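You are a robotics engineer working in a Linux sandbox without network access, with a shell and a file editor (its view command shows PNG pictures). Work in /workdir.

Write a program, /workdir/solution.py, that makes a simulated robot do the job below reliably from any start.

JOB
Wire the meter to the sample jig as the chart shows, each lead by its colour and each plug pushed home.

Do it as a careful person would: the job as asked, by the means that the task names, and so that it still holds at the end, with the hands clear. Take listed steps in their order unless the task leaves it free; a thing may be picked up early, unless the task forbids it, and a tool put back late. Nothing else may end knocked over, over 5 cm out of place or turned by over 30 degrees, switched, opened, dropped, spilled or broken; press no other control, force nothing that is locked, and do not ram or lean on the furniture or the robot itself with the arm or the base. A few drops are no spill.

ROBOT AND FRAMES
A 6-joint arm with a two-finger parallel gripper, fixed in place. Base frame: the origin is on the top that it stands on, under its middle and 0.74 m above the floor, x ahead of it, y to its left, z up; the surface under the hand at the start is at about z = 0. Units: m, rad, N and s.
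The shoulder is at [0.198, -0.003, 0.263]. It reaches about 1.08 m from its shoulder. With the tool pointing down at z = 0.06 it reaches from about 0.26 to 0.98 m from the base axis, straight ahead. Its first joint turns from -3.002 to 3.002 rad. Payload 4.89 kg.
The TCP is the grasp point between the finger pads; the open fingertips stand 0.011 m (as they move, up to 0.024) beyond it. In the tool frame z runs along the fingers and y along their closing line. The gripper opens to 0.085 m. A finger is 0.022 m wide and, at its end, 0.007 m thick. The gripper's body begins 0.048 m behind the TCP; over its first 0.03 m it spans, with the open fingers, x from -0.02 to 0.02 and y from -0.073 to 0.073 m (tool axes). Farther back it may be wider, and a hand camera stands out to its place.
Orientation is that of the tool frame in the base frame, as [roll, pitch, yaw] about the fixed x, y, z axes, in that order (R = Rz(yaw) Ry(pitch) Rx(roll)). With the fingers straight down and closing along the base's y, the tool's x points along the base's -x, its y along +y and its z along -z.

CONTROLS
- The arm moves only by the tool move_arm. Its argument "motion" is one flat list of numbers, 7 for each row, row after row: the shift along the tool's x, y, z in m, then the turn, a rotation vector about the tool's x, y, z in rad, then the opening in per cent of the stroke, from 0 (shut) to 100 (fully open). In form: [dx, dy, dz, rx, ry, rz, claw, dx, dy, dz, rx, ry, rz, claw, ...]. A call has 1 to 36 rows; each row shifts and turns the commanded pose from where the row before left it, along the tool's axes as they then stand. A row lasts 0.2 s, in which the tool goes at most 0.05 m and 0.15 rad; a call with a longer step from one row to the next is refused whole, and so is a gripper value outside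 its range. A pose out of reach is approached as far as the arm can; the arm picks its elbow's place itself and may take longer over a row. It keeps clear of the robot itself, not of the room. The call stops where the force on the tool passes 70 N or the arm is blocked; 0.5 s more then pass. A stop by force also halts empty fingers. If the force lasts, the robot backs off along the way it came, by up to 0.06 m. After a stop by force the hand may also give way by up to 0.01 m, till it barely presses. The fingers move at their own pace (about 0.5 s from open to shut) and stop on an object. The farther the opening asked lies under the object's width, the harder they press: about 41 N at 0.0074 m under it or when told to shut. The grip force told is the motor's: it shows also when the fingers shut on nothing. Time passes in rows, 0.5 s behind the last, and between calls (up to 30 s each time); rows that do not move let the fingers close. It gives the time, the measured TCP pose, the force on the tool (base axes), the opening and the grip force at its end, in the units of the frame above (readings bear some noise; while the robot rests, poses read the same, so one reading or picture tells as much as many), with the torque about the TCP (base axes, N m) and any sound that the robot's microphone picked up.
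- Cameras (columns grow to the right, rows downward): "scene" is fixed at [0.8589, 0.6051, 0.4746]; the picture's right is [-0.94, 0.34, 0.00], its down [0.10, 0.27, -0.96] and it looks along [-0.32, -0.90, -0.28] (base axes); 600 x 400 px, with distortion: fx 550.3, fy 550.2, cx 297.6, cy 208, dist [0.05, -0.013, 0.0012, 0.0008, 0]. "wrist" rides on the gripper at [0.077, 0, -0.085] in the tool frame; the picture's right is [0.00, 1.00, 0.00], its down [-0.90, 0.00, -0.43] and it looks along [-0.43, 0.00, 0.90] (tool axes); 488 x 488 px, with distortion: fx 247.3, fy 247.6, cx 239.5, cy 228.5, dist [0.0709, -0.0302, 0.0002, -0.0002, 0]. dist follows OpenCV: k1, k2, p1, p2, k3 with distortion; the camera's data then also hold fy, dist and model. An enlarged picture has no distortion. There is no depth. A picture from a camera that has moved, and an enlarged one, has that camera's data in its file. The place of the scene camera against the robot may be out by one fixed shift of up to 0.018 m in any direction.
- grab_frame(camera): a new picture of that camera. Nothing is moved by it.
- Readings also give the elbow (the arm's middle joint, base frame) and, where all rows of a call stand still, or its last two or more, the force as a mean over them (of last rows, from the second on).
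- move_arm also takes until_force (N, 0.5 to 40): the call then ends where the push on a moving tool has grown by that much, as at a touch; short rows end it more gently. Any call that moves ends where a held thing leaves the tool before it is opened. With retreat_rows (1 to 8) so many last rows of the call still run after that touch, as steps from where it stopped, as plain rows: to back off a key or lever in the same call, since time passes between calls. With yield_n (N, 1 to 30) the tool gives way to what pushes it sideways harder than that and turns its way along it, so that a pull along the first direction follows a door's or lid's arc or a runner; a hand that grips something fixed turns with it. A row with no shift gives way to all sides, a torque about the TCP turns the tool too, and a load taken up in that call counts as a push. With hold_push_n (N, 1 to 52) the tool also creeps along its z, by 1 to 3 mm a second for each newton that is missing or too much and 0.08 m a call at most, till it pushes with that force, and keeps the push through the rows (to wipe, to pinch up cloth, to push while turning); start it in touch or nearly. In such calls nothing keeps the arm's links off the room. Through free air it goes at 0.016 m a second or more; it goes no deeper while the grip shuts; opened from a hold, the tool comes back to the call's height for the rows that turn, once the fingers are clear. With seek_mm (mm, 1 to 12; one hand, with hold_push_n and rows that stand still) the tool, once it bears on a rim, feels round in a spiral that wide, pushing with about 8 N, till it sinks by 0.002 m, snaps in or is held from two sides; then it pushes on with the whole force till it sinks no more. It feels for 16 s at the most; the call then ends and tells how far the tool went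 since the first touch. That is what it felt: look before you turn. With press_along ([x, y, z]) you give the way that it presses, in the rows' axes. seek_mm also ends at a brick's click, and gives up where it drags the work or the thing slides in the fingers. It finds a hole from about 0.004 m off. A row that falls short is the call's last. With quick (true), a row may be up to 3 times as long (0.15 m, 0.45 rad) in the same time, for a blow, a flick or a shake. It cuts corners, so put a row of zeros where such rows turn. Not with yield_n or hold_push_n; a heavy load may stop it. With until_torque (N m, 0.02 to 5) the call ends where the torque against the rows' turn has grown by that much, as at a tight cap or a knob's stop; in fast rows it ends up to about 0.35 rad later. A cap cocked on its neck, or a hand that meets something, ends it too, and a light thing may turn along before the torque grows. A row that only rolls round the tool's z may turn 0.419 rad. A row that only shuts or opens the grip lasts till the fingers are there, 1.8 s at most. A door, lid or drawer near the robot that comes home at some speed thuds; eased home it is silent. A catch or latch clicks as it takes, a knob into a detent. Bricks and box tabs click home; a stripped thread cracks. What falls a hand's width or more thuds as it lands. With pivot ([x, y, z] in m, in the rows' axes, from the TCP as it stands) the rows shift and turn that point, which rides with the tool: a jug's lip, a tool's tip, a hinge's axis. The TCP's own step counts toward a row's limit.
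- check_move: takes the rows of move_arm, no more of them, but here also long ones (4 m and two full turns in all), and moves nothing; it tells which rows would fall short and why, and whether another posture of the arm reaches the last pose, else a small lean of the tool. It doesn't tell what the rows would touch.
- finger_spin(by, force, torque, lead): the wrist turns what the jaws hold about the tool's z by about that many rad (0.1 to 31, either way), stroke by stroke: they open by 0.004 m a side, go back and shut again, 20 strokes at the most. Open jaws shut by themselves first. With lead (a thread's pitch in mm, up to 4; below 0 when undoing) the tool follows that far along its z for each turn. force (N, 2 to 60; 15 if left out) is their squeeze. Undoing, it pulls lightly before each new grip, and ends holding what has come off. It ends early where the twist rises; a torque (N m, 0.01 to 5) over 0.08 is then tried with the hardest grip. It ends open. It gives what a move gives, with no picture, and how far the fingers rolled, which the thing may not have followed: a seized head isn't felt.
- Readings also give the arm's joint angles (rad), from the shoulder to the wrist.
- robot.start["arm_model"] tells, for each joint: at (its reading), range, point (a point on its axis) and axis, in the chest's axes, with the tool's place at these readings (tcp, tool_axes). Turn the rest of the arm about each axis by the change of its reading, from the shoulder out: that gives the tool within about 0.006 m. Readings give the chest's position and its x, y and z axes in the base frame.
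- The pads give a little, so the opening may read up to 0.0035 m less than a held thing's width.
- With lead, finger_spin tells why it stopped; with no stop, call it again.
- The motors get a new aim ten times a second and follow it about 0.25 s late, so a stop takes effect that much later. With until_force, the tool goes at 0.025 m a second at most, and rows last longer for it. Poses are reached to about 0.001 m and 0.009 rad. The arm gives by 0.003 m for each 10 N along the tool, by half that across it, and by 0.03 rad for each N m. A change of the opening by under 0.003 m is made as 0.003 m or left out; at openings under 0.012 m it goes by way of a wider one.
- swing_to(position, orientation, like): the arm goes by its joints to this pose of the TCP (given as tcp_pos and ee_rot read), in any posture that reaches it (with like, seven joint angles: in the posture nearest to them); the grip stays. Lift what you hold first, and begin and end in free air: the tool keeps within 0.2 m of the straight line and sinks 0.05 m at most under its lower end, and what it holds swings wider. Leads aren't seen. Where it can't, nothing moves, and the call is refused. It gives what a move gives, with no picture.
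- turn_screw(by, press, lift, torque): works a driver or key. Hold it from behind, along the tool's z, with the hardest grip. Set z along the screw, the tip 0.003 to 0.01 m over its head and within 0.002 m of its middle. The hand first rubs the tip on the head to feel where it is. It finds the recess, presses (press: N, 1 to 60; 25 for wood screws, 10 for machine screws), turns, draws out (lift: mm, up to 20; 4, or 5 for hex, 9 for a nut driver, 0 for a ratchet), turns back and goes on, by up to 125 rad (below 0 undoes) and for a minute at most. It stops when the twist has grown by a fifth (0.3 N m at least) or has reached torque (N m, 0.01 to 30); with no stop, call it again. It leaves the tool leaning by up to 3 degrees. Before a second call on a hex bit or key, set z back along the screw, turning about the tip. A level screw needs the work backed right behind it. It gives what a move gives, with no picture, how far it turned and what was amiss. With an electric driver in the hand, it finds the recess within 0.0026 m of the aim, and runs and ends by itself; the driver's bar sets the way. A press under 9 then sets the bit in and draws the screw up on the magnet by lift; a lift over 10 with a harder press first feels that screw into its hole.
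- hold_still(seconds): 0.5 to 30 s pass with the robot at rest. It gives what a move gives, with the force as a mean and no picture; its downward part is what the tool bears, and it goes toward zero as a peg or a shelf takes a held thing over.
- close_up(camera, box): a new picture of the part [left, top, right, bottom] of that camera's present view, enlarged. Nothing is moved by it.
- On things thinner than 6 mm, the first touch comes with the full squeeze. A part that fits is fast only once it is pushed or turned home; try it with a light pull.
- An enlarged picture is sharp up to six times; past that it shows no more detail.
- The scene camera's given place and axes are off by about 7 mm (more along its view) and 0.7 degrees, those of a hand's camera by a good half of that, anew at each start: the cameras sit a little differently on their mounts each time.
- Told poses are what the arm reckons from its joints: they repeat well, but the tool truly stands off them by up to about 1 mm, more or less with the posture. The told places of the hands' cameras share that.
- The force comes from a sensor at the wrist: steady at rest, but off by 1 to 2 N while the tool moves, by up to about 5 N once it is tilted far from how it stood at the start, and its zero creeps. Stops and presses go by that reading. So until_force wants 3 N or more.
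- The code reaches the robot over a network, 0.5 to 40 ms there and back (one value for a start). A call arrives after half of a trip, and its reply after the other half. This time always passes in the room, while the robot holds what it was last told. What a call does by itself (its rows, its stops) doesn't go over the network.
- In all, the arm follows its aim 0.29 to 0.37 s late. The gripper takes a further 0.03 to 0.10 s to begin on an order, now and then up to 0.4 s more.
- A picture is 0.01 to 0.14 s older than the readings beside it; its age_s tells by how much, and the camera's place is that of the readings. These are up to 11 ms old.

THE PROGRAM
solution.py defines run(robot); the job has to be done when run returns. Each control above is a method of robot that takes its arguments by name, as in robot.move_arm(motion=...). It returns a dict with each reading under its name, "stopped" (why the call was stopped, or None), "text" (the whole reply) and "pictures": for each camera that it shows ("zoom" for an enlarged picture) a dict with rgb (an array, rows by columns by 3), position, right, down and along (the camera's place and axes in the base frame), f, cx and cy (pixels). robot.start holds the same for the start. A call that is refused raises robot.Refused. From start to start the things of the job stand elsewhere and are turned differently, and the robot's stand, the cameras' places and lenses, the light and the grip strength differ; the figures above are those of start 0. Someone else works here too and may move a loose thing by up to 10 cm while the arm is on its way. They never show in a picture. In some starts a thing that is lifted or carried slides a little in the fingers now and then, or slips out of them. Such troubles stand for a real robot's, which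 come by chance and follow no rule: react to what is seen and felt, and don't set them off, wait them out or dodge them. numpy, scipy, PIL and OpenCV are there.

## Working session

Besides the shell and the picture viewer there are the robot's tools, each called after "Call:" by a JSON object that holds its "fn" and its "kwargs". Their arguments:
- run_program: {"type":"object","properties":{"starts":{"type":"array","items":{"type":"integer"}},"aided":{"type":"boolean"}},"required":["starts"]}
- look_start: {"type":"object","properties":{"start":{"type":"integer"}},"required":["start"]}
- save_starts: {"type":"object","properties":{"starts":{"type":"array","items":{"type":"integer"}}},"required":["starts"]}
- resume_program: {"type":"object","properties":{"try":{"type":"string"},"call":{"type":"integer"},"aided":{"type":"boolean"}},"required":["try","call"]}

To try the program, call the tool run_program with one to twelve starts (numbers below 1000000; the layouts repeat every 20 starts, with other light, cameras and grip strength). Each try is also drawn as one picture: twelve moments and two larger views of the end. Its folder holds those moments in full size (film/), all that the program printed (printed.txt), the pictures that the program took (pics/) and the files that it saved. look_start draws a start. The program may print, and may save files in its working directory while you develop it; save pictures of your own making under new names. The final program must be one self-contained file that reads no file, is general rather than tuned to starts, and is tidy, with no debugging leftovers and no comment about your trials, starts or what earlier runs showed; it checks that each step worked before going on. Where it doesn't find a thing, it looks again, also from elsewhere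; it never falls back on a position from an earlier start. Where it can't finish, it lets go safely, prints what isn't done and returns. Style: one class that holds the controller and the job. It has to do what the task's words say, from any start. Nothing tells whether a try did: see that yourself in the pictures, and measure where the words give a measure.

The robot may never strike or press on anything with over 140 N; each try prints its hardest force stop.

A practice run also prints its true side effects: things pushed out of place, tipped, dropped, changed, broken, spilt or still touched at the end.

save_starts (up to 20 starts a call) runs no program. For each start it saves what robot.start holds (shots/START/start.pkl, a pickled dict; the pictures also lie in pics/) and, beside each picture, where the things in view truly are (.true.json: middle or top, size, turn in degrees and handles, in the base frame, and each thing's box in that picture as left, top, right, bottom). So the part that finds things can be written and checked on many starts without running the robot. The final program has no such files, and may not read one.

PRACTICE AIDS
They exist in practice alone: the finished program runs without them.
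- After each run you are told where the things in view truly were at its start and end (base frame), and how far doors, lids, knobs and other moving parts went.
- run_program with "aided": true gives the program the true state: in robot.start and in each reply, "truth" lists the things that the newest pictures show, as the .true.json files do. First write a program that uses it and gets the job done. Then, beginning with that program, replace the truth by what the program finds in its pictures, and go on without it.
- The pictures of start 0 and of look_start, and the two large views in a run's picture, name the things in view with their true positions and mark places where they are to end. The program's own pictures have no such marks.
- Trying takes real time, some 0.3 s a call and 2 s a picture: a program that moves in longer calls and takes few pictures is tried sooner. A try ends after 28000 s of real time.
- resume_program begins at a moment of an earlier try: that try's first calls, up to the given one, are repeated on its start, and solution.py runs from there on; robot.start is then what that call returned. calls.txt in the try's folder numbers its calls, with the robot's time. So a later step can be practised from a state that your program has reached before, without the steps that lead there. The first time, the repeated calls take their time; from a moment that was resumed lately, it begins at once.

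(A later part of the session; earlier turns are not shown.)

```bash
cd /workdir && cat src/f_grip.py src/c_arm.py
```

```text
    # ------------------------------------------------------------------ choosing a grip

    def clutter(self, colour, leave_out=None):
        """Distances on the map from the other leads' cords, and from loose plugs."""
        cords = np.any([self.maps[other] > 0.5 for other in COLOURS if other != colour], axis=0)
        plugs = np.zeros(cords.shape, np.uint8)
        for plug in sum(self.plugs.values(), []):
            ends = [tuple(self.map_pixels(plug.face + reach * plug.axis).round().astype(int).tolist())
                    for reach in (PIN_LENGTH, 0, -0.005, 0.004 - BODY_LENGTH)]
            if leave_out is None or plug.colour != colour or norm(plug.face - leave_out.face) > 0.02:
                cv2.line(plugs, *ends[:2], 1, 4)
                cv2.line(plugs, *ends[2:], 1, 13)
        if leave_out is not None:
            ends = [self.map_pixels(leave_out.face + reach * leave_out.axis).round().astype(int).tolist()
                    for reach in (PIN_LENGTH, 0)]
            cords = cv2.line(cords.astype(np.uint8), *ends, 0, 8) > 0
        return [(0.001 * cv2.distanceTransform((~mask).astype(np.uint8), cv2.DIST_L2, 3))
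                for mask in (cords, plugs > 0)]

    def lies_under_cord(self, plug, clutter):
        """Whether another lead's cord runs across a plug's body, and would be lifted with it."""
        spine = np.linspace(plug.middle + 0.01 * plug.axis, plug.middle - 0.02 * plug.axis, 16)
        return read_pixels(clutter[0], self.map_pixels(spine[None])).min() < 0.0005

    def best_grip(self, points, ways, radius, clutter, tilts, turns, costs=0.0, over_cords=False):
        """The best way to take a round thing at one of these points, where it runs along ways.

        The fingers reach down to the ground, or with over_cords just to the top of a cord on it.
        """
        points, ways = np.atleast_2d(points), np.atleast_2d(ways)
        which, tilt, turn, roll = (grid.ravel() for grid in np.meshgrid(
            np.arange(len(points)), tilts, turns, [0, -0.09, 0.09, -0.18, 0.18]))
        point, ahead = points[which], level(heading(ways)[which] + turn)
        axes = turned(attitude(heading(-ahead), -tilt).transpose(0, 2, 1),
                      ahead[:, None], roll[:, None]).transpose(0, 2, 1)
        up = turned(UP, ahead, roll)
        skew = np.abs(np.tan(turn))
        opening = (2 * radius + 0.0065) * np.hypot(1, skew) + 0.016 * skew
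        floor = np.maximum(self.ground(point) + (0.0045 if over_cords else 0.0007), point[:, 2] - 0.006)
        depth = point[:, 2] - floor - (opening / 2 + FINGER_THICKNESS) * np.abs(np.sin(roll))
        corner = np.stack([FINGER_HALF_WIDTH * np.sign(tilt), 0 * tilt, FINGER_END + 0 * tilt], 1)
        place = point - depth[:, None] * up - (axes @ corner[..., None])[..., 0]

        def room(distances, lengths):
            shares, lengths = (grid.ravel() for grid in np.meshgrid([-1, -0.7, -0.4, 0.4, 0.7, 1], lengths))
            across = np.cross(UP, ahead) * (opening[:, None] / 2 + FINGER_THICKNESS)
            marks = point[:, None] + shares[:, None] * across[:, None] + lengths[:, None] * ahead[:, None]
            return read_pixels(distances, self.map_pixels(marks)).min(axis=1)

        upright = tilt == 0
        cord_room = np.where(upright, room(clutter[0], np.linspace(-0.011, 0.011, 7)),
                             room(clutter[0], np.linspace(-0.004, 0.009, 5)))
        plug_room = room(clutter[1], np.linspace(-0.011, 0.016, 8))
        cost = ((costs + np.zeros(len(points)))[which] + np.abs(tilt - tilts[0]) + 2 * skew + 3 * np.abs(roll)
                + 100 * np.maximum(0.004 - plug_room, 0) + 100 * np.maximum(0.004 - cord_room, 0))
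        good = (plug_room > 0) & (over_cords | (cord_room > 0.0009))
        good &= depth > min(0.2 * radius, radius - 0.0018)
        for k in np.array_split(np.flatnonzero(good)[np.argsort(cost[good])], good.sum() // 60 + 1):
            for width in np.unique(opening[k].round(3)):
                same = k[opening[k].round(3) == width]
                good[same] = (self.workable(place[same], axes[same], 0.002, width)
                              & self.workable(place[same] + 0.05 * up[same], axes[same], 0.002, width))
            for best in k[good[k]]:
                return Grip(cost[best], place[best], axes[best], opening[best], up[best])
        return None

    def plugging_grip(self, plug, clutter):
        """A slanted grip from behind, with which a plug can be pushed in without winding its cord round the hand."""
        if dot(plug.axis, self.bench[1]) < -0.5:
            return None
        return self.best_grip(plug.face - GRIP_DEPTH * plug.axis, plug.axis, BODY_RADIUS, clutter,
                              [0.61, 0.52], [0, -0.12, 0.12, -0.24, 0.24, -0.36, 0.36])

    def shifting_grip(self, plug, clutter):
        """A light grip from above, good enough to lay a plug elsewhere."""
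        turns = np.add.outer([0, np.pi], [0, -0.25, 0.25, -0.5, 0.5]).ravel()
        grips = [self.best_grip(plug.middle, plug.axis, BODY_RADIUS, clutter, [0], turns, cost, over)
                 for cost, over in ((0.0, False), (0.3, True))]
        return min((grip for grip in grips if grip), key=lambda grip: grip.cost, default=None)

    def endwise_grip(self, plug, clutter):
        """A grip on both ends of a plug's body, over its pin and its sleeve, for one that lies close by a wall."""
        aside = unit(np.cross(UP, plug.axis))
        opening = BODY_LENGTH + 0.007
        for offset in sorted(np.arange(-0.008, 0.0081, 0.001), key=abs):
            place = plug.middle + offset * aside + (FINGER_END + 0.001) * UP
            marks = plane_grid(place, aside, plug.axis, (-0.011, 0.012), (-0.026, 0.027), 0.002)
            if read_pixels(clutter[1], self.map_pixels(marks)).min() > 0:
                for way in sorted((aside, -aside), key=lambda way: -dot(way, self.bench[1])):
                    axes = attitude(heading(way), 0.0)
                    if self.workable([place, place + 0.05 * UP], [axes] * 2, 0.0015, opening).all():
                        return Grip(1.0, place, axes, opening, UP, BODY_LENGTH - 0.0025)
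        return None

    def cord_grip(self, plug, clutter):
        """A grip on a plug's cord, as near to the plug as there is room for the fingers."""
        share = self.maps[plug.colour]
        smooth = cv2.GaussianBlur(share, (0, 0), 2.5)
        down, right = np.gradient(smooth)
        slant = 0.5 * np.arctan2(*(cv2.GaussianBlur(term, (0, 0), 4) for term in (
            2 * down * right, right * right - down * down)))
        ridge = ndimage.gaussian_laplace(share, 2.5)
        distance = norm(self.cells - plug.face)
        good = (share > 0.6) & (smooth < 0.85) & (ridge < 0.9 * ndimage.minimum_filter(ridge, 5))
        good &= (distance > 0.055) & (distance < 0.4) & (ridge < -0.02)
        good &= (self.cell_places[..., 1] < self.table_edge - 0.01) & (self.cell_places[..., 1] > -0.04)
        points = (self.cells[good] - CORD_RADIUS * UP)[::4]
        if not len(points):
            return None
        ways = level(heading(self.bench[1]) - slant[good][::4])
        turns = np.add.outer([0, np.pi], [0, -0.4, 0.4]).ravel()
        return self.best_grip(points, ways, CORD_RADIUS + 0.0005, clutter, [0], turns, 8 * distance[good][::4])

    # ------------------------------------------------------------------ taking and laying down

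    def take(self, grip, plug=None):
        """Shuts the fingers on what the grip is meant for; gives its width."""
        self.opening = grip.opening
        self.travel(grip.place + 0.04 * grip.up, grip.axes)
        self.rest()
        if plug and not self.shows(plug):
            raise Trouble(f"the {plug.colour} plug is no longer where it was")
        self.glide(grip.place - self.sag + 0.018 * grip.up, grip.axes, step=0.01)
        if self.glide(grip.place - self.sag, grip.axes, step=0.002, until_force=6):
            self.glide(self.aim[0] + 0.0005 * grip.up)
        self.set_opening(grip.shut)
        return self.reading["gripper_width"]

    def shows(self, plug):
        """Whether a new picture has the plug's colour where its body should be."""
        picture = self.close_look(plug.middle, 0.03)
        inside = outline(plug.face, plug.axis, picture["position"], -0.002)
        return read_share(picture, picture["shares"][plug.colour], inside).mean() > 0.5

    def holds_plug(self, width=2 * BODY_RADIUS):
        return abs(self.reading["gripper_width"] - width) < 0.0018

    def let_go(self):
        """Opens the fingers and draws them back."""
        self.set_opening(min(max(self.reading["gripper_width"] + 0.009, 0.016), STROKE))
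        self.draw_back(0.06)

    def in_hand(self, plug):
        """A plug's pose in tool axes once the fingers have shut on it and lined it up."""
        place, axes = self.hand()
        if self.holds_plug(BODY_LENGTH):
            return Plug(plug.colour, (plug.face - place) @ axes, plug.axis @ axes)
        held = (plug.face - GRIP_DEPTH * plug.axis - place) @ axes * [1, 0, 1]
        axis = unit(plug.axis @ axes * [1, 0, 1])
        return Plug(plug.colour, held + GRIP_DEPTH * axis, axis)

    def free_place(self, plug):
        """A clear place on the bench near a plug where it can be taken for plugging in."""
        here = self.on_bench(plug.face)
        along, front, turn = (grid.ravel() for grid in np.meshgrid(
            np.clip(here[0], -0.3, 0.3) + np.arange(-0.12, 0.12, 0.008),
            np.arange(CASE_FRONT + 0.07, self.table_edge - 0.035, 0.005), [0, -0.3, 0.3]))
        outward = self.bench[0] * np.sign(dot(plug.axis, self.bench[0]) + 1e-9)
        faces, axes = self.spot(along, front, BODY_RADIUS), level(heading(outward) + turn)
        marks = faces[:, None] - np.linspace(-0.012, 0.04, 9)[:, None] * axes[:, None]
        room = read_pixels(np.minimum(*self.clutter(plug.colour, plug)), self.map_pixels(marks))
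        room[:, :3] += 0.012
        shift = faces - plug.face
        cost = (norm(shift) + 0.5 * np.maximum(-shift @ plug.axis, 0) + 0.05 * np.abs(turn)
                + 15 * np.maximum(0.027 - room.min(axis=1), 0)
                + np.maximum(front - self.table_edge + 0.06, 0) + 10 * self.overhang(plug.colour) * front)
        for socket in self.seated.intersection(self.wanted[plug.colour]):
            cost += 10 * np.maximum(norm(faces - self.sockets[socket]) - LEAD_SPAN, 0)
        hands = attitude(heading(-axes), -0.61)
        for best in np.argsort(cost)[:400:4]:
            if self.workable(faces[best] + 0.02 * UP, hands[best], 0.008)[0]:
                return Plug(plug.colour, faces[best], axes[best])
        raise Trouble(f"there is no free place for the {plug.colour} plug")

    def lay_down(self, held, goal, gap):
        """Lays the plug in the fingers on the bench, as near to a pose as the arm can."""
        tilt = np.clip(held.slant - np.pi / 2, -0.7, 0.7)
        options = [attitude(heading(-goal.axis), tilt)] if held.axis[0] < -0.5 else []
        options.append(attitude(heading(goal.axis) + heading(held.axis), 0.0))
        for axes in options:
            place = goal.face - axes @ held.face
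            if self.workable(place + 0.02 * UP, axes, 0.0)[0]:
                self.travel(place + 0.03 * UP, axes, gap)
                break
        else:
            place = np.r_[self.aim[0][:2], self.ground(self.aim[0]) + FINGER_END]
        self.glide(place + 0.002 * UP, step=0.004, until_force=5)
        self.let_go()

    def shift_plug(self, plug, grip):
        """Lays an awkwardly placed plug in the clear."""
        goal = self.free_place(plug)
        self.take(grip, plug)
        if not self.holds_plug() and not self.holds_plug(BODY_LENGTH):
            raise Trouble(f"the {plug.colour} plug wasn't caught")
        held = self.in_hand(plug)
        if self.glide(self.aim[0] + 0.035 * grip.up, step=0.007):
            raise Trouble(f"the {plug.colour} plug slipped out")
        self.lay_down(held, goal, 0.005)

    def pull_cord(self, plug, grip):
        """Draws a plug that the fingers can't get at into the open by its cord; an overhanging one just inward."""
        if not 0.001 < self.take(grip) < 0.0065:
            raise Trouble(f"the {plug.colour} cord wasn't caught")
        start = self.on_bench(self.aim[0])
        toward = self.on_bench(plug.face) - start
        length = 0.0 if self.overhang(plug.colour) > 0.05 else norm(toward[:2])
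        middle = (CASE_FRONT + self.table_edge) / 2
        height = max(0.8 * length, 0.07 if self.ground(plug.face) > 0.02 else 0.03)
        top = self.spot(np.clip(start[0], -0.3, 0.3), middle, FINGER_END + height)
        self.glide(self.aim[0] + 0.02 * grip.up, step=0.01)
        self.glide(self.raised((self.aim[0], self.aim[1]), self.aim[0][2] + 0.04 * (self.aim[0][2] < 0.06))[0])
        if not self.glide(top, step=0.005, until_force=7):
            away = -np.sign(toward[0]) * 0.35 * length * self.bench[0]
            self.glide(top + away - (height - 0.004) * UP, step=0.005, until_force=7)
        self.let_go()


class Plug(namedtuple("Plug", "colour face axis")):
    """A plug's pose: the middle of its body's face and the way that its pin points."""

    @property
    def middle(self):
        return self.face - self.axis * BODY_LENGTH / 2

    @property
    def tip(self):
        return self.face + self.axis * PIN_LENGTH

    @property
    def slant(self):
        """For a pose in tool axes: the angle between the pin and the fingers."""
        return np.arctan2(-self.axis[0], self.axis[2])


Grip = namedtuple("Grip", "cost place axes opening up shut", defaults=[0.0])


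class Trouble(Exception):
    """A step that didn't work out."""


class Wiring:
    """The arm's controller and the wiring job."""

    def __init__(self, robot):
        self.robot = robot
        self.reading = robot.start
        self.opening = float(np.clip(robot.start["gripper_width"], 0, STROKE))
        self.aim = self.measured()
        self.read_arm_model(robot.start)
        self.lens = robot.start["pictures"]["wrist"]
        self.mount_error = np.zeros(6)
        self.sag = np.zeros(3)
        self.white = np.full(3, 190.0)
        self.heard = ""
        self.origin, self.bench = np.zeros(3), np.eye(3)
        self.sockets = None
        self.table_edge = None
        self.cells = self.cell_places = self.maps = self.seen_from = None
        self.plugs = {}
        self.wanted = {}
        self.seated = set()
        self.doubtful = set()
        self.tried = []
        self.setbacks = dict.fromkeys(COLOURS, 0)

    # ------------------------------------------------------------------ kinematics

    def read_arm_model(self, start):
        model = start["arm_model"]
        joints = norm(np.array(model["axis"])) > 0.5
        chest = np.array(start["chest axes"])
        offset = self.aim[0] - np.array(model["tcp"]) @ chest
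        self.home = self.aim
        self.home_angles = np.array(model["at"])[joints]
        self.limits = np.array(model["range"])[joints]
        self.joint_points = np.array(model["point"])[joints] @ chest + offset
        self.joint_axes = unit(np.array(model["axis"])[joints] @ chest)

    def forward(self, angles):
        """TCP places, tool axes and points on the joints' axes for rows of joint angles."""
        turns = np.atleast_2d(angles) - self.home_angles
        rotation, shift = np.tile(np.eye(3), (len(turns), 1, 1)), np.zeros((len(turns), 3))
        points = []
        for point, axis, turn in zip(self.joint_points, self.joint_axes, turns.T):
            points.append(rotation @ point + shift)
            rotation = rotation @ Rotation.from_rotvec(turn[:, None] * axis).as_matrix()
            shift = points[-1] - rotation @ point
        return rotation @ self.home[0] + shift, rotation @ self.home[1], np.stack(points, 1)

    def inverse(self, places, axes):
        """Joint angles for tool poses, in the posture of the start; NaN where out of reach."""
        places, axes = np.reshape(places, (-1, 3)), np.reshape(axes, (-1, 3, 3))
        p, a = self.joint_points, self.joint_axes
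        normal = a[1]
        wrist_home = p[5] + a[5] * dot(p[4] - p[5], a[5])
        wrist = places + axes @ (self.home[1].T @ (wrist_home - self.home[0])) - p[0]
        with np.errstate(invalid="ignore"):
            side = np.sign(np.cross(wrist_home - p[0], normal)[2])
            swivel = np.arccos(dot(wrist_home - p[0], normal) / norm(wrist[:, :2]))
            base = wrap(heading(wrist) + side * swivel - heading(normal))
            wrist, x, z = (turned(vector, UP, -base) for vector in (
                wrist, axes @ (self.home[1].T @ a[4]), axes @ (self.home[1].T @ a[5])))
            link = np.sign(dot(a[4], np.cross(normal, a[5]))) * unit(np.cross(normal, z))
            span = wrist + p[0] + link * dot(p[4] - wrist_home, a[4]) - p[1]
            upper, lower, length = (norm(np.cross(vector, normal))
                                    for vector in (p[2] - p[1], p[3] - p[2], span))
            bend_home = angle_about(p[2] - p[1], p[3] - p[2], normal)
            bend = np.sign(bend_home) * np.arccos(
                (length ** 2 - upper ** 2 - lower ** 2) / (2 * upper * lower))
        lift = angle_about(p[2] - p[1], span, normal) - np.arctan2(
            lower * np.sin(bend), upper + lower * np.cos(bend))
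        pitch = angle_about(a[4], link, normal)
        turns = np.stack([base * a[0, 2], lift, (bend - bend_home) * dot(a[2], normal),
                          (pitch - lift - bend + bend_home) * dot(a[3], normal),
                          angle_about(turned(a[5], normal, pitch), z, link),
                          angle_about(link, x, z)], 1)
        middle = self.limits.mean(axis=1)
        return middle + wrap(self.home_angles + turns - middle)

    def slack(self, angles):
        """How far each row of joint angles is from a limit, a stretched arm or a straight wrist."""
        room = np.minimum(angles - self.limits[:, 0], self.limits[:, 1] - angles)
        room[:, 2] = np.minimum(room[:, 2], angles[:, 2] - self.limits[2, 0] - 0.25)
        room[:, 4] = np.minimum(room[:, 4], np.abs(angles[:, 4]) - 0.3)
        return np.nan_to_num(room.min(axis=1), nan=-1.0)
```

```bash
cd /workdir && cat src/g_job.py
```

```text
    # ------------------------------------------------------------------ plugging in

    def sight_held(self, held):
        """The pose of the plug in the fingers, corrected by a picture if that shows it clearly."""
        picture = self.close_look(self.aim[0] + self.aim[1] @ held.middle, 0.03)
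        place, axes = self.hand()
        face, axis = place + axes @ (held.face * [1, 0, 1]), axes @ unit(held.axis * [1, 0, 1])
        normal = np.cross(axis, axes[:, 1])
        spread = np.zeros((5, 6))
        spread[:3, :3] = 0.001 * axes[:, 1], 0.002 * axis, 0.004 * normal
        spread[3:, 3:] = 0.12 * axes[:, 1], 0.04 * normal
        face, axis, match = fit_plug([picture], held.colour, face, axis, spread, pin=False, sides=False)
        return Plug(held.colour, (face - place) @ axes, axis @ axes) if match > 0.45 else held

    def expect_plug(self, held):
        if not self.holds_plug():
            raise Trouble(f"the {held.colour} plug slipped out")

    def upright_pose(self, held, socket):
        """Tool axes that hold the plug upright with room to push it into a socket."""
        if held.face[0] * held.axis[0] + held.face[2] * held.axis[2] < 0 or not 0.7 < held.slant < 1.25:
            return None
        for turn in (0, 0.15, -0.15, 0.3, -0.3, 0.45, -0.45, 0.6, -0.6, 0.8, -0.8):
            axes = attitude(heading(-self.bench[1]) + turn, held.slant)
            home = self.sockets[socket] - axes @ held.face
            back = -level(heading(axes[:, 2]))
            places = home + np.array([0.002 * UP, 0.04 * UP + 0.04 * back])
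            if self.workable(places, [axes] * 2, 0.001, 0.02).all():
                return axes
        return None

    def plug_in(self, plug, grip, socket):
        """Takes a plug from the bench and pushes it home."""
        overhead = None
        if self.view_from(self.sockets[socket], 0.28, UP, heading(-self.bench[1])):
            overhead = self.inspect_socket(socket, np.inf)[1]
        self.take(grip, plug)
        if not self.holds_plug():
            raise Trouble(f"the {plug.colour} plug wasn't caught")
        held = self.in_hand(plug)
        self.glide(self.aim[0] + 0.05 * grip.up, step=0.015)
        along = self.on_bench(self.sockets[socket])[0]
        for attempt, aside in enumerate((0, 0.05, -0.04, 0.025)):
            self.travel(self.spot(along + aside, 0.15, 0.13), attitude(heading(-self.bench[1]), 0.3))
            self.rest()
            self.expect_plug(held)
            held = self.sight_held(held)
            axes = self.upright_pose(held, socket)
            if axes is None:
                break
            depth = self.enter(held, socket, axes, overhead, attempt)
            if depth < LEAST_DEPTH:
                self.back_off(0.04)
                continue
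            if not self.press_home(socket, PIN_LENGTH - depth):
                if self.pull_out(held, socket):
                    continue
                if not self.press_home(socket, 0.0):
                    self.doubtful.add(plug.colour)
            self.seated.add(socket)
            self.set_opening(0.021)
            return self.back_off(0.0)
        side = 1 if socket >= 5 else -1
        guess = Plug(plug.colour, self.spot(along, 0.15), side * self.bench[0])
        self.lay_down(held, self.free_place(guess), TRAVEL_GAP)
        raise Trouble(f"the {plug.colour} plug didn't go in")

    def pin_tip(self, held):
        place, axes = self.hand()
        return place + axes @ held.tip

    def move_pin(self, held, point, step=0.008, **options):
        """Moves the tip of the held plug's pin straight to a point."""
        return self.glide(point - self.sag - self.aim[1] @ held.tip, step=step, **options)

    def straighten(self, held):
        """Sights the held plug over a panel and stands it upright; a black one doesn't show there."""
        self.expect_plug(held)
        if held.colour == "black":
            return held
        held = self.sight_held(held)
        tilt = np.arccos(-self.aim[1][2, 2])
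        axes = attitude(heading(self.aim[1][:, 2]), np.clip(held.slant, tilt - 0.12, tilt + 0.06))
        self.glide(self.aim[0] + (self.aim[1] - axes) @ held.tip, axes)
        return held

    def inspect_socket(self, socket, window):
        """A socket's middle, and the way to push off a cord that crosses its ring, if any.

        window is the half width of the view that the fingers leave.
        """
        middle = self.sockets[socket]
        picture = self.snapshot(middle + 0.04 * np.vstack([self.bench[:2], -self.bench[:2]]))
        seen = fit_ring(picture, middle)
        if seen is not None and norm(seen - middle) < 0.003:
            middle = seen
        spokes = level(np.arange(60) * np.pi / 30)
        marks = np.linspace(0.005, 0.0077 if seen is None else 0.0083, 5)[:, None, None] * spokes
        paleness = (read_pixels(picture["rgb"], project(picture, middle + marks)) / self.white).min(axis=2)
        place, axes = self.hand()
        eye, targets = (picture["position"] - place) @ axes, (middle + marks - place) @ axes
        between = eye[1] + (targets[..., 1] - eye[1]) * (FINGER_END - eye[2]) / (targets[..., 2] - eye[2])
        blot = marks[(paleness < 0.55 * np.percentile(paleness, 85)) & (np.abs(between) < window)]
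        if len(blot) < 6:
            return middle, None
        way = np.r_[np.linalg.eigh(np.cov(blot[:, :2].T))[1][:, 0], 0]
        return middle, way * np.sign(dot(way, blot.mean(axis=0) - 0.004 * self.bench[1]))

    def sweep(self, held, middle, way, reach):
        """Pushes cords off a socket with the held plug's pin, which ends low over the panel."""
        along, front, _ = self.bench @ way * reach
        end = middle + np.clip(along, -0.022, 0.022) * self.bench[0] + front * self.bench[1]
        start = middle - 0.015 * way
        self.move_pin(held, np.r_[start[:2], self.pin_tip(held)[2]])
        self.move_pin(held, start + 0.01 * UP)
        self.move_pin(held, start - 0.003 * UP, step=0.001, until_force=3)
        height = np.clip(self.pin_tip(held)[2] - middle[2], -0.002, 0.003) + 0.0013
        self.move_pin(held, start + height * UP)
        self.move_pin(held, end + height * UP, step=0.004, until_force=4)
        self.move_pin(held, middle + (height + 0.003) * UP)

    def wiggle(self, held, point):
        """Moves the pin out from a point and back, four ways, so that cords hooked under the plug spring free."""
        self.move_pin(held, np.r_[point[:2], self.pin_tip(held)[2]])
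        self.move_pin(held, point)
        place, axes = self.aim
        stroke = np.array([1, 2, 3, 4, 4, 3, 2, 1, 0])[:, None] / 4
        places = np.vstack([place + stroke * (reach @ self.bench[:2])
                            for reach in ([-0.013, 0], [0.013, 0], [0, -0.016], [0, 0.022])])
        self.follow(places, [axes] * len(places), until_force=5)

    def enter(self, held, socket, axes, overhead, attempt):
        """Clears a socket of cords and sets the held plug's pin into it; tells how deep it went.

        overhead is the way to push a cord that was seen above the socket, if any.
        """
        self.travel(self.sockets[socket] + LOOK_HEIGHT * UP - axes @ held.tip, axes)
        self.rest()
        middle, way = self.inspect_socket(socket, 0.0045)
        way = overhead if way is None else way
        held = self.straighten(held)
        if attempt and (way is None or attempt > 1):
            way = self.bench[1] * (-1) ** attempt
        if way is not None:
            self.sweep(held, middle, way, 0.04 if attempt else 0.03)
        self.wiggle(held, middle + 0.0035 * UP)
        if way is not None:
            held = self.straighten(held)
        self.heard = ""
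        self.move_pin(held, middle + 0.004 * UP)
        for force, step in ((10, 0.0015), (16, 0.0007)):
            self.move_pin(held, middle - 0.02 * UP, step=step, until_force=force)
            self.expect_plug(held)
            depth = middle[2] - self.pin_tip(held)[2]
            if not 0.002 < depth < 1.5 * LEAST_DEPTH:
                break
        return depth

    def finger_corner(self):
        place, axes = self.hand()
        return place + axes @ [-FINGER_HALF_WIDTH, 0, FINGER_END]

    def move_corner(self, point, step=0.008, **options):
        """Moves the slanted fingers' lower corner straight to a point."""
        return self.glide(point - self.sag - self.aim[1] @ [-FINGER_HALF_WIDTH, 0, FINGER_END],
                          step=step, **options)

    def bear_down(self, socket, force, rows, lean=0.0):
        """Pushes down on a plug with a steady force; tells how far above home the fingers then stand.

        Leaning the push ahead makes up for the way that the arm gives.
        """
        axes = self.aim[1]
        way = unit(lean * level(heading(axes[:, 2])) - UP)
        self.follow([self.aim[0]] * rows, [axes] * rows, hold_push_n=force,
                    press_along=[float(x) for x in way @ axes])
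        self.aim = self.measured()[0], axes
        return self.finger_corner()[2] - self.sockets[socket][2] - SHOULDER_HEIGHT

    def feel_shoulder(self, socket, least):
        """Sets the fingers on the shoulder of a plug that stands in its socket; tells how far above home."""
        shoulder = self.sockets[socket] + SHOULDER_HEIGHT * UP
        ahead = level(heading(self.aim[1][:, 2]))
        for height in np.arange(least + 0.004, PIN_LENGTH + 0.004, 0.003):
            self.set_opening(0.019)
            corner = self.finger_corner()
            corner += ahead * (dot(shoulder - corner, ahead) + 0.001)
            self.move_corner(np.r_[corner[:2], shoulder[2] + height])
            self.set_opening(SLEEVE_OPENING)
            if not self.holds_plug():
                break
        return self.bear_down(socket, 5, 3)

    def press_home(self, socket, standing):
        """Presses on the shoulder of a plug that stands in its socket; tells whether it is home.

        It is when it has snapped in, sits low, and doesn't spring back as it would off a cord under it.
        """
        for least in (standing, 0.0, 0.0):
            self.feel_shoulder(socket, least)
            self.set_opening(0.0)
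            if self.reading["gripper_width"] < CORD_RADIUS:
                raise Trouble("a plug didn't stay standing in its socket")
            _, pressed, eased = (self.bear_down(socket, force, 6, 0.2) for force in (32, 50, 3))
            if "snap" in self.heard and abs(eased) < 0.003 and eased - pressed < 0.0008:
                return True
        return False

    def back_off(self, rise):
        """Raises the hand, then draws it out along its fingers from under any cord."""
        self.glide(self.aim[0] + rise * UP, step=0.006)
        self.draw_back(0.1 - rise)

    def pull_out(self, held, socket):
        """Takes a plug that won't go home as it was held before, and pulls; tells whether it came out."""
        face = self.sockets[socket] + (self.feel_shoulder(socket, 0.0) + 0.002) * UP
        self.glide(self.aim[0] + 0.002 * UP)
        self.set_opening(0.019)
        self.move_pin(held, face - PIN_LENGTH * UP, step=0.003, until_force=8)
        self.set_opening(0.0)
        for _ in range(6):
            if not self.holds_plug():
                return False
            self.glide(self.aim[0] + 0.004 * UP, step=0.002)
        self.back_off(0.02)
        return True

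    def shake_off(self):
        """Opens the hand and tips it to both sides, low over the bench, so that no cord stays on it."""
        rolls = Rotation.from_rotvec(np.outer(np.linspace(-0.8, 0.8, 9), [1, 0, 0])).as_matrix()
        tipped = attitude(heading(-self.bench[1]), 0.0) @ rolls
        places = self.spot(np.linspace(-0.25, 0.25, 21), 0.16, 0.17)
        for place in places[np.argsort(norm(places - self.aim[0]))]:
            if self.workable([place] * len(tipped), tipped, 0.01).all():
                self.travel(place, tipped[4])
                self.opening = STROKE
                for axes in tipped[[0, -1]]:
                    self.glide(place, axes)
                    self.rest(2)
                self.opening = 0.021
                return

    # ------------------------------------------------------------------ the job

    def next_plug(self):
        """The plug to deal with now and its socket; None if no loose plug is in sight."""
        options = []
        for colour, plugs in self.plugs.items():
            sockets = sorted(self.open_sockets(colour), key=lambda k: self.on_bench(self.sockets[k])[0])
            if not plugs:
                continue
            if len(plugs) < len(sockets):
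                sockets = [min(sockets, key=lambda k: norm(self.sockets[k] - plugs[0].face))]
            lead_cost = 4 * self.covered(colour) - 100 * self.overhang(colour) + 2 * self.setbacks[colour] ** 2
            lead_cost += 10 * (len(self.open_sockets(colour)) - len(plugs))
            lead_cost -= 30 * (len(self.open_sockets(colour)) == 1)
            clutters = [self.clutter(colour, plug) for plug in plugs]
            grips = list(map(self.plugging_grip, plugs, clutters))
            lead_cost += sum(grip.cost if grip else 3 for grip in grips)
            lead_cost += 35 * any(map(self.lies_under_cord, plugs, clutters))
            for k, (plug, socket) in enumerate(zip(plugs, sockets)):
                cost, ready = lead_cost, True
                if grips[k] is None:
                    shift = self.shifting_grip(plug, clutters[k])
                    cost += 1 + (min(shift.cost, 2) if shift else 2)
                elif len(plugs) == 2:
                    other = plugs[1 - k].face - self.sockets[socket]
                    drawn = self.on_bench(self.sockets[socket] + other * min(1, LEAD_SPAN / norm(other)))
                    cornered = abs(drawn[0]) < 0.33 and drawn[1] < CASE_FRONT + 0.045
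                    cost += 10 * max(norm(other) - LEAD_SPAN, 0) + 5 * cornered
                    ready = not cornered
                plug, socket = (plug, socket) if ready else (plugs[1 - k], None)
                options.append((cost + 2 * self.tries(plug), plug, socket))
        return min(options, key=lambda option: option[0])[1:] if options else None

    def deal_with(self, plug, socket):
        """Plugs a plug in if it lies well for that and has a socket, else brings it into the clear."""
        seen = self.measure(plug)
        if seen is None:
            self.tried.append((self.measure, plug))
            raise Trouble(f"the {plug.colour} plug wasn't seen from near")
        clutter = self.clutter(seen.colour, seen)
        ways = {} if socket is None else {self.plugging_grip: partial(self.plug_in, socket=socket)}
        if self.lies_under_cord(seen, clutter):
            ways = {self.cord_grip: self.pull_cord, **ways}
        ways.update({self.shifting_grip: self.shift_plug, self.endwise_grip: self.shift_plug,
                     self.cord_grip: self.pull_cord})
        for find_grip in sorted(ways, key=partial(self.tries, seen)):
            grip = find_grip(seen, clutter)
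            if grip:
                self.tried.append((find_grip, seen))
                return ways[find_grip](seen, grip)
        self.tried.append((self.deal_with, seen))
        raise Trouble(f"the {plug.colour} plug can't be got at")

    def draw_out(self, colour):
        """Pulls at the free end of a lead whose plug doesn't show anywhere."""
        anchor = np.mean([self.sockets[k] for k in self.wanted[colour] if k in self.seated] or [self.origin], axis=0)
        cord = self.cells[(self.maps[colour] > 0.8) & (self.cell_places[..., 1] > -0.04)
                          & (self.cell_places[..., 1] < self.table_edge) & (norm(self.cells - anchor) < 0.5)]
        end = Plug(colour, cord[norm(cord - anchor).argmax()], self.bench[0]) if len(cord) else None
        grip = end and self.cord_grip(end, self.clutter(colour))
        if not grip:
            raise Trouble(f"a {colour} plug wasn't found")
        self.pull_cord(end, grip)

    def lost_lead(self, choice):
        """The colour of a lead whose missing plug has to be found before going on, if any."""
        lost = [colour for colour in self.wanted if self.open_sockets(colour) and not self.plugs[colour]]
        if choice:
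            lost = [colour for colour in lost if len(self.open_sockets(colour)) == 1 and self.setbacks[colour] < 3]
        return min(lost, key=self.setbacks.get, default=None)

    def advance(self):
        """Looks over the bench and takes the job one step on."""
        for view in ((), ((-0.42, -0.15, 0.15, 0.42), 0.14, 0.5), ((-0.2, 0.2), 0.03, 0.0), ()):
            self.survey(*view)
            choice = self.next_plug()
            lost = self.lost_lead(choice)
            if not lost:
                break
        if not (self.attempt(self.draw_out, lost) if lost else self.attempt(self.deal_with, *choice)):
            self.setbacks[lost or choice[0].colour] += 1
        self.attempt(self.shake_off)

    def attempt(self, step, *arguments):
        """Does a step and tells whether it worked; frees the hand if it didn't."""
        try:
            step(*arguments)
        except (Trouble, self.robot.Refused) as trouble:
            print(f"Setback: {trouble}.")
            self.recover()
            return False
        return True

    def recover(self):
        """Frees the hand after a step that failed, setting down what it still holds."""
        self.aim = self.measured()
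        if self.opening + 0.0015 < self.reading["gripper_width"] < BODY_LENGTH + 0.002:
            height = self.aim[0][2] - FINGER_END - self.ground(self.aim[0])
            self.glide(self.aim[0] - max(height, 0) * UP, step=0.005, until_force=4)
        self.let_go()

    def check_wiring(self):
        """Looks at both panels; tells whether every socket still has its plug."""
        for middle in self.sockets[[2, 7]]:
            if self.view_from(middle, 0.3, UP + 0.3 * self.bench[1], heading(-self.bench[1])):
                self.note_empty_sockets(self.close_look(middle, 0.12))
        return len(self.seated) == len(self.sockets)

    def wire(self):
        """Does the job, or as much of it as can be done, and leaves the hand clear."""
        try:
            self.find_instruments()
            self.calibrate()
            self.study_bench()
            self.read_chart()
            for _ in range(MOST_STEPS):
                if len(self.seated) == len(self.sockets) and self.check_wiring():
                    break
                self.advance()
            self.view_from(self.spot(0, 0.15), 0.45, UP, heading(-self.bench[1]))
        except (Trouble, self.robot.Refused) as trouble:
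            print(f"Stopped: {trouble}.")
            self.recover()
        undone = [colour for colour in COLOURS
                  if colour not in self.wanted or self.open_sockets(colour) or colour in self.doubtful]
        print(f"Not fully wired: {', '.join(undone)}." if undone else "All five leads are wired as the chart shows.")


def run(robot):
    Wiring(robot).wire()
```

```bash
cd /workdir && cat src/d_move.py src/b_plug.py
```

```text
    def on_bench(self, points):
        """Points as (along the row of sockets, toward the front, above the bench top)."""
        return (points - self.origin) @ self.bench.T

    def spot(self, along, front, height=0.0):
        return self.origin + np.stack(np.broadcast_arrays(along, front, height), -1) @ self.bench

    def cases(self):
        """The two instruments as boxes on the bench."""
        return np.array([[[middle - CASE_HALF_LENGTH, CASE_BACK, -1],
                          [middle + CASE_HALF_LENGTH, CASE_FRONT, PANEL_HEIGHT]]
                         for middle in self.on_bench(self.sockets[[2, 7]])[:, 0]])

    def obstacles(self):
        """Boxes that the arm keeps out of: instruments, clamps, seated plugs and the chart's place."""
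        if self.sockets is None:
            return np.array([[[-2, -2, -1], [2, 2, 0.28]]])
        cases, sockets = self.cases(), self.on_bench(self.sockets)
        boxes = [*cases, [[cases[1, 0, 0], -0.13, -1], [cases[1, 1, 0], -0.06, CLAMP_HEIGHT]],
                 [[-0.4, -0.6, -1], [0.4, -0.15, 0.12]], [[-0.4, -0.6, -1], [0.4, -0.21, 0.28]]]
        boxes += [sockets[k] + [[-0.006, -0.006, -1], [0.006, 0.006, 0.035]] for k in self.seated]
        return np.array(boxes)

    def clearance(self, angles, opening=0.02):
        """The least gap between the arm, at each row of joint angles, and the fixed things."""
        places, axes, joints = self.forward(np.nan_to_num(angles))
        hand = hand_spheres(opening)
        forearm_end = joints[:, 3] - 0.025 * unit(joints[:, 4] - joints[:, 3])
        links = [joints[:, 3] + share * (joints[:, 4] - joints[:, 3]) for share in (-0.3, 0.1, 0.55, 1)]
        links += [forearm_end + share * (joints[:, 2] - forearm_end) for share in (0.2, 0.4)]
        points = np.concatenate([places[:, None] + hand[:, :3] @ axes.transpose(0, 2, 1),
                                 np.stack(links, 1)], 1)
        radii = np.r_[hand[:, 3], np.full(len(links), 0.05)]
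        gap = np.minimum(box_distance(self.on_bench(points), self.obstacles()),
                         box_distance(points, ROBOT_STAND)) - radii
        above_table = points[..., 2] - radii - self.origin[2]
        above_table[:, :len(hand)][:, hand[:, 2] > -0.02] = np.inf
        return np.minimum(gap, above_table).min(axis=1)

    def workable(self, places, axes, margin=0.003, opening=0.02):
        """Which of these tool poses the arm can take without touching a fixed thing."""
        angles = self.inverse(places, axes)
        good = self.slack(angles) > 0.04
        if good.any():
            good[good] = self.clearance(angles[good], opening) > margin
        return good

    # ------------------------------------------------------------------ motion

    def measured(self):
        return (np.array(self.reading["tcp_pos"], float),
                Rotation.from_euler("xyz", self.reading["ee_rot"]).as_matrix())

    def follow(self, places, axes, **options):
        """Takes the tool through these poses, a row for each; tells why it stopped early, if so."""
        for first in range(0, len(places), 36):
            motion = []
            for place, frame in zip(places[first:first + 36], axes[first:first + 36]):
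                motion += [*(self.aim[1].T @ (place - self.aim[0])),
                           *Rotation.from_matrix(self.aim[1].T @ frame).as_rotvec(),
                           100 * self.opening / STROKE]
                self.aim = place, frame
            self.reading = self.robot.move_arm(motion=[float(x) for x in motion], **options)
            self.heard += self.reading["text"] if "heard" in self.reading["text"] else ""
            if self.reading["stopped"] or "out of reach" in self.reading["text"]:
                self.aim = self.measured()
                return self.reading["stopped"] or "out of reach"
        return None

    def glide(self, place, axes=None, step=0.02, **options):
        """Moves the tool along a straight line, by at most step in each row."""
        start, frame = self.aim
        turn = Rotation.from_matrix(frame.T @ (frame if axes is None else axes)).as_rotvec()
        rows = int(max(norm(place - start) / step, norm(turn) / 0.1)) + 1
        share = np.arange(1, rows + 1)[:, None] / rows
        return self.follow(start + share * (place - start),
                           frame @ Rotation.from_rotvec(share * turn).as_matrix(), **options)

    def draw_back(self, distance):
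        """Draws the hand back along its fingers, as far as the arm's reach allows."""
        places = self.aim[0] - np.linspace(0, distance, 11)[1:, None] * self.aim[1][:, 2]
        reached = np.cumprod(self.slack(self.inverse(places, [self.aim[1]] * len(places))) > -0.1).sum()
        if reached:
            self.glide(places[reached - 1], step=0.014)

    def rest(self, rows=1):
        """Lets the arm and the fingers come to rest, and takes the pose reached as the aim."""
        self.follow([self.aim[0]] * rows, [self.aim[1]] * rows)
        self.aim = self.measured()

    def set_opening(self, opening):
        self.opening = opening
        self.rest()

    def joint_path(self, poses, speed=1.0):
        """Joint angles, a row for each step, from the present pose through these poses."""
        keys = self.inverse([pose[0] for pose in [self.aim] + poses],
                            [pose[1] for pose in [self.aim] + poses])
        if np.isnan(keys).any():
            return None
        fine = np.concatenate([np.linspace(a, b, 24, endpoint=False)
                               for a, b in zip(keys, keys[1:])] + [keys[-1:]])
        places, axes, _ = self.forward(fine)
        turns = Rotation.from_matrix(axes[:-1].transpose(0, 2, 1) @ axes[1:]).magnitude()
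        effort = np.maximum(norm(np.diff(places, axis=0)) / 0.045, turns / 0.135) / speed
        done = np.r_[0, np.cumsum(effort + 1e-9)]
        pace = np.ones(int(done[-1]) + 3)
        pace[[0, -1]] = 0.4
        marks = np.cumsum(pace) * done[-1] / pace.sum()
        return np.stack([np.interp(marks, done, column) for column in fine.T], 1)

    def run_path(self, angles):
        places, axes, _ = self.forward(angles)
        return self.follow(places, axes)

    def travel(self, place, axes, gap=TRAVEL_GAP):
        """Goes to a pose over the top of whatever stands in the way, keeping a gap from it."""
        best = None
        for height in (0.0, 0.2, 0.26, 0.33, 0.42):
            vias = [self.raised(pose, height) for pose in (self.aim, (place, axes))]
            angles = self.joint_path(vias + [(place, axes)])
            if angles is None:
                continue
            gaps = self.clearance(angles)
            tips = self.forward(angles)[0]
            away = np.minimum(norm(tips - self.aim[0]), norm(tips - place))
            need = np.minimum(min(gaps[0], gaps[-1], 0.02) - 0.005 + 0.6 * away, gap)
            shortfall = np.max(need - gaps)
            if best is None or shortfall < best[0]:
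                best = shortfall, angles, gaps.min()
            if shortfall <= 0:
                break
        if best is None or (best[0] > 0 and best[2] < 0):
            raise Trouble("there is no free way for the arm")
        if self.run_path(best[1]):
            raise Trouble("the arm was stopped on its way")

    def raised(self, pose, height):
        """The pose lifted to a height, and drawn in toward the base as far as reach demands."""
        place, axes = pose
        lifted = np.array([place[0], place[1], max(place[2], height)])
        inward = unit((self.joint_points[0] - place) * [1, 1, 0])
        options = lifted + np.arange(0, 0.2, 0.02)[:, None] * inward
        good = self.slack(self.inverse(options, [axes] * len(options))) > -0.1
        return (options[good.argmax()] if good.any() and height > place[2] else place), axes

    # ------------------------------------------------------------------ looking

    def snapshot(self, points=None):
        """A wrist picture, enlarged round the points if some are given."""
        axes = self.measured()[1]
        if points is None:
            picture = self.robot.grab_frame(camera="wrist")["pictures"]["wrist"]
        else:
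            size = np.array(self.lens["rgb"].shape[1::-1])
            pixels = project(self.expected_view(), points)
            half = np.clip(np.ptp(pixels, axis=0).max() / 2, size.min() / 12, size.min() / 2)
            middle = np.clip((pixels.min(axis=0) + pixels.max(axis=0)) / 2, half, size - half)
            box = [float(x) for x in np.r_[middle - half, middle + half]]
            picture = self.robot.close_up(camera="wrist", box=box)["pictures"]["zoom"]
        picture = remounted(picture, axes, self.mount_error)
        self.sag = picture["position"] - self.expected_view()["position"]
        return picture

    def hand(self):
        """The tool's pose by the last picture's reckoning, which differs a little with the posture."""
        place, axes = self.measured()
        return place + self.sag, axes

    def close_look(self, centre, reach):
        """An enlarged picture of what lies round a point, with the shares of the leads' colours."""
        picture = self.snapshot(centre + reach * np.vstack([self.bench[:2], -self.bench[:2]]))
        return dict(picture, shares=colour_shares(picture["rgb"], self.white))

    def expected_view(self):
        """The wrist camera's data for the present pose."""
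        place, axes = self.measured()
        turn = axes @ self.home[1].T
        right, down, along = camera_axes(self.lens) @ turn.T
        view = dict(self.lens, position=place + turn @ (self.lens["position"] - self.home[0]),
                    right=right, down=down, along=along)
        return remounted(view, axes, self.mount_error)

    def view_from(self, target, distance, direction, yaw=None):
        """Brings the wrist camera to look at a target from about this direction and distance."""
        yaws, tilts = (grid.ravel() for grid in np.meshgrid(
            np.arange(32) * np.pi / 16, np.arange(-0.6, 1.0, 0.1)))
        axes = attitude(yaws, tilts)
        sights = axes @ SIGHT
        for reach in distance * np.array([1.0, 1.25, 1.55]):
            places = target - reach * sights - axes @ CAMERA_PLACE
            cost = 4 * norm(sights + unit(direction))
            cost += 0.1 * norm(self.inverse(places, axes) - self.inverse(*self.aim))
            if yaw is not None:
                cost += np.abs(wrap(yaws - yaw))
            good = self.workable(places, axes, VIEW_GAP)
            if good.any() and cost[good].min() < 2.5:
                best = np.flatnonzero(good)[cost[good].argmin()]
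                self.travel(places[best], axes[best])
                self.rest()
                return True
        return False



# A plug: a brass pin, a round body and a short sleeve from which the cord leaves.
PIN_LENGTH = 0.016
PIN_RADIUS = 0.002
BODY_LENGTH = 0.030
BODY_RADIUS = 0.0065
CORD_RADIUS = 0.002
SLEEVE_OPENING = 0.0092  # fingers this far apart pass the sleeve but not the body
GRIP_DEPTH = 0.0235  # how far behind the body's face the fingers' lower corners take it
SHOULDER_HEIGHT = 0.031  # of a plug that is home, above the panel
LEAST_DEPTH = 0.005  # a pin that has gone this far is in its socket
LOOK_HEIGHT = 0.05  # a pin this high over a socket leaves its ring in view
LEAD_SPAN = 0.43  # a loose plug farther than this from the other's socket gets drawn along
MOST_STEPS = 36

# A lead's hue and how far it may be out, in degrees, and its least saturation.
HUES = {"red": (-3, 14, 0.3), "yellow": (54, 18, 0.33), "blue": (222, 16, 0.41), "green": (138, 28, 0.24),
        "brass": (42, 20, 0.33)}
COLOURS = ["red", "yellow", "blue", "green", "black"]


def ramp(value, middle, width):
    return np.clip((value - middle) / width + 0.5, 0, 1)


def colour_shares(rgb, white):
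    """For each colour of lead, how surely each pixel has it; white is the bench top's colour."""
    smooth = cv2.GaussianBlur((rgb / white).astype(np.float32), (0, 0), 0.6)
    hue, saturation, value = cv2.split(cv2.cvtColor(smooth, cv2.COLOR_RGB2HSV))
    value /= np.percentile(value[saturation <= max(0.1, np.percentile(saturation, 10))], 80)
    shares = {}
    for colour, (own, leeway, least) in HUES.items():
        near = ramp(np.abs((hue - own + 180) % 360 - 180), leeway, -6)
        shares[colour] = near * ramp(saturation, least, 0.16) * ramp(saturation * value, 0.09, 0.06)
    shares["black"] = ramp(value, 0.54, -0.4) * ramp(saturation * value, 0.09, -0.06)
    shares["darkness"] = -3 * np.log(value + 0.6)
    return shares


def narrow_parts(share):
    """What stands out of a millimetre map as narrow things: no shadows, no wide surfaces."""
    shade = cv2.morphologyEx(share, cv2.MORPH_OPEN, np.ones((23, 23)))
    return np.minimum(1.2 * (share - shade) / np.maximum(1 - shade, 0.4), 1)


def outline(faces, axes, eye, grow, sides=True):
    """Points round the outline of plug bodies as seen from an eye, grown by a margin."""
    faces, axes = faces[..., None, :], axes[..., None, :]
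    sight = unit(faces - axes * BODY_LENGTH / 2 - eye)
    side = unit(np.cross(axes, sight))
    ahead = unit(axes - sight * dot(axes, sight)[..., None])
    bulge = np.cross(side, axes)
    bulge = bulge * np.sign(dot(bulge, ahead))[..., None]
    slant = np.abs(dot(axes, sight))[..., None]
    depths = (np.linspace(0.1, 0.9, 7) if sides else np.array([0.95]))[:, None] * BODY_LENGTH
    parts = [faces - depths * axes + way * (BODY_RADIUS + grow) * side for way in (-1, 1)]
    for way, depth, angles in ((1, 0, [-1.0, -0.75, -0.5, 0.5, 0.75, 1.0]),
                               (-1, BODY_LENGTH, [-1.1, -0.85, 0.85, 1.1])):
        sin, cos = np.sin(angles)[:, None], np.cos(angles)[:, None]
        parts.append(faces - depth * axes + BODY_RADIUS * (sin * side + way * cos * bulge)
                     + grow * unit(slant * sin * side + way * cos * ahead))
    return np.concatenate(parts, axis=-2)


def pin_outline(faces, axes, eye, grow):
    """Points along both sides of plugs' pins as seen from an eye, grown by a margin."""
    faces, axes = faces[..., None, :], axes[..., None, :]
    side = unit(np.cross(axes, faces - eye)) * (PIN_RADIUS + grow)
    spine = faces + np.linspace(0.25, 0.8, 4)[:, None] * PIN_LENGTH * axes
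    return np.concatenate([spine - side, spine + side], axis=-2)


def read_share(picture, share, points):
    return read_pixels(share, project(picture, np.array(points, ndmin=3)))


def fit_plug(pictures, colour, face, axis, spread, pin=True, sides=True):
    """Fits a plug's outline to pictures; gives its face's middle, its pin's way and the match.

    spread holds how far the first guess may be out: three shifts and three turns, as rows.
    pin and sides tell whether those parts are in view.
    """
    def posed(changes):
        motions = changes @ spread
        axes = Rotation.from_rotvec(motions[:, 3:]).apply(axis)
        return face + motions[:, :3] + (axes - axis) * BODY_LENGTH / 2, axes

    def match(changes, blur):
        poses, steps = posed(changes), []
        for picture in pictures:
            eye = picture["position"]
            parts = {"darkness" if colour == "black" else colour: [
                outline(*poses, eye, grow, sides) for grow in (-blur, blur)]}
            if pin:
                parts["brass"] = [pin_outline(*poses, eye, grow) for grow in (-blur, blur)]
            for layer, (inside, outside) in parts.items():
                share = cv2.GaussianBlur(picture["shares"][layer], (0, 0),
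                                         0.7 * blur * picture["f"] / norm(face - eye))
                steps.append(read_share(picture, share, inside) - read_share(picture, share, outside))
        steps = np.hstack(steps)
        return np.mean(steps / np.hypot(steps, 0.8), axis=1)

    random = np.random.default_rng(0)
    changes = 0.6 * random.normal(size=(2000, len(spread)))
    for blur in np.geomspace(0.002, 0.0005, 12):
        best = changes[np.argsort(0.01 * norm(changes) ** 2 - match(changes, blur))[:40]]
        steps = random.multivariate_normal(np.zeros(len(spread)), 0.5 * np.cov(best.T), (10, len(best)))
        changes = np.vstack([best, *(best + steps)])
    change = best[:10].mean(axis=0, keepdims=True)
    return *(part[0] for part in posed(change)), match(change, blur)[0]


def find_plugs(share, brass):
    """Plugs in a millimetre map of one colour, best first: (match, body's middle, pin's way)."""
    def patch(along, across):
        return np.array([(a, b) for a in along for b in across])

    def read(image, offsets, pool=np.mean):
        places = middle + offsets[:, :1] * ways[:, None] + offsets[:, 1:] * sides[:, None]
        return pool(ndimage.map_coordinates(image, places.transpose(2, 0, 1), order=1), axis=1)

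    def runs_on(image, way):
        return np.mean([read(image, way * cut, np.max) for cut in cuts], axis=0)

    ways = level(np.arange(72) * np.pi / 36)[:, :2]
    sides = ways[:, ::-1] * [1, -1]
    body = patch(range(-12, 13, 3), [-4.5, -2, 0, 2, 4.5])
    flanks, corners = patch(range(-12, 13, 3), [-9, 9]), patch([-18, 18], [-6.2, 6.2])
    pin, sleeve = patch([19, 22, 25], [0]), patch([-17, -19, -21], [-2.5, 0, 2.5])
    cuts = [patch([distance], range(-8, 9, 2)) for distance in (37, 43)]
    core, broad = (cv2.GaussianBlur(share, (0, 0), size) for size in (3.5, 12))
    brass = ndimage.maximum_filter(brass, 3)
    found = []
    for middle in np.argwhere((core > 0.45) & (core > 1.25 * broad))[::5]:
        shape = read(share, body) - 0.6 * read(share, flanks) - 0.4 * read(share, corners)
        if shape.max() > 0.3:
            trail = (read(share, sleeve) + runs_on(share, -1)) / 2
            match = 0.65 * shape + 0.2 * read(brass, pin) * (1 - runs_on(brass, 1)) + 0.15 * trail
            found.append((match.max(), middle, ways[match.argmax()]))
    plugs = []
    for plug in sorted(found, key=lambda plug: -plug[0]):
        if plug[0] > 0.5 and all(norm(plug[1] - other[1]) > 30 for other in plugs):
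            plugs.append(plug)
    return plugs
```

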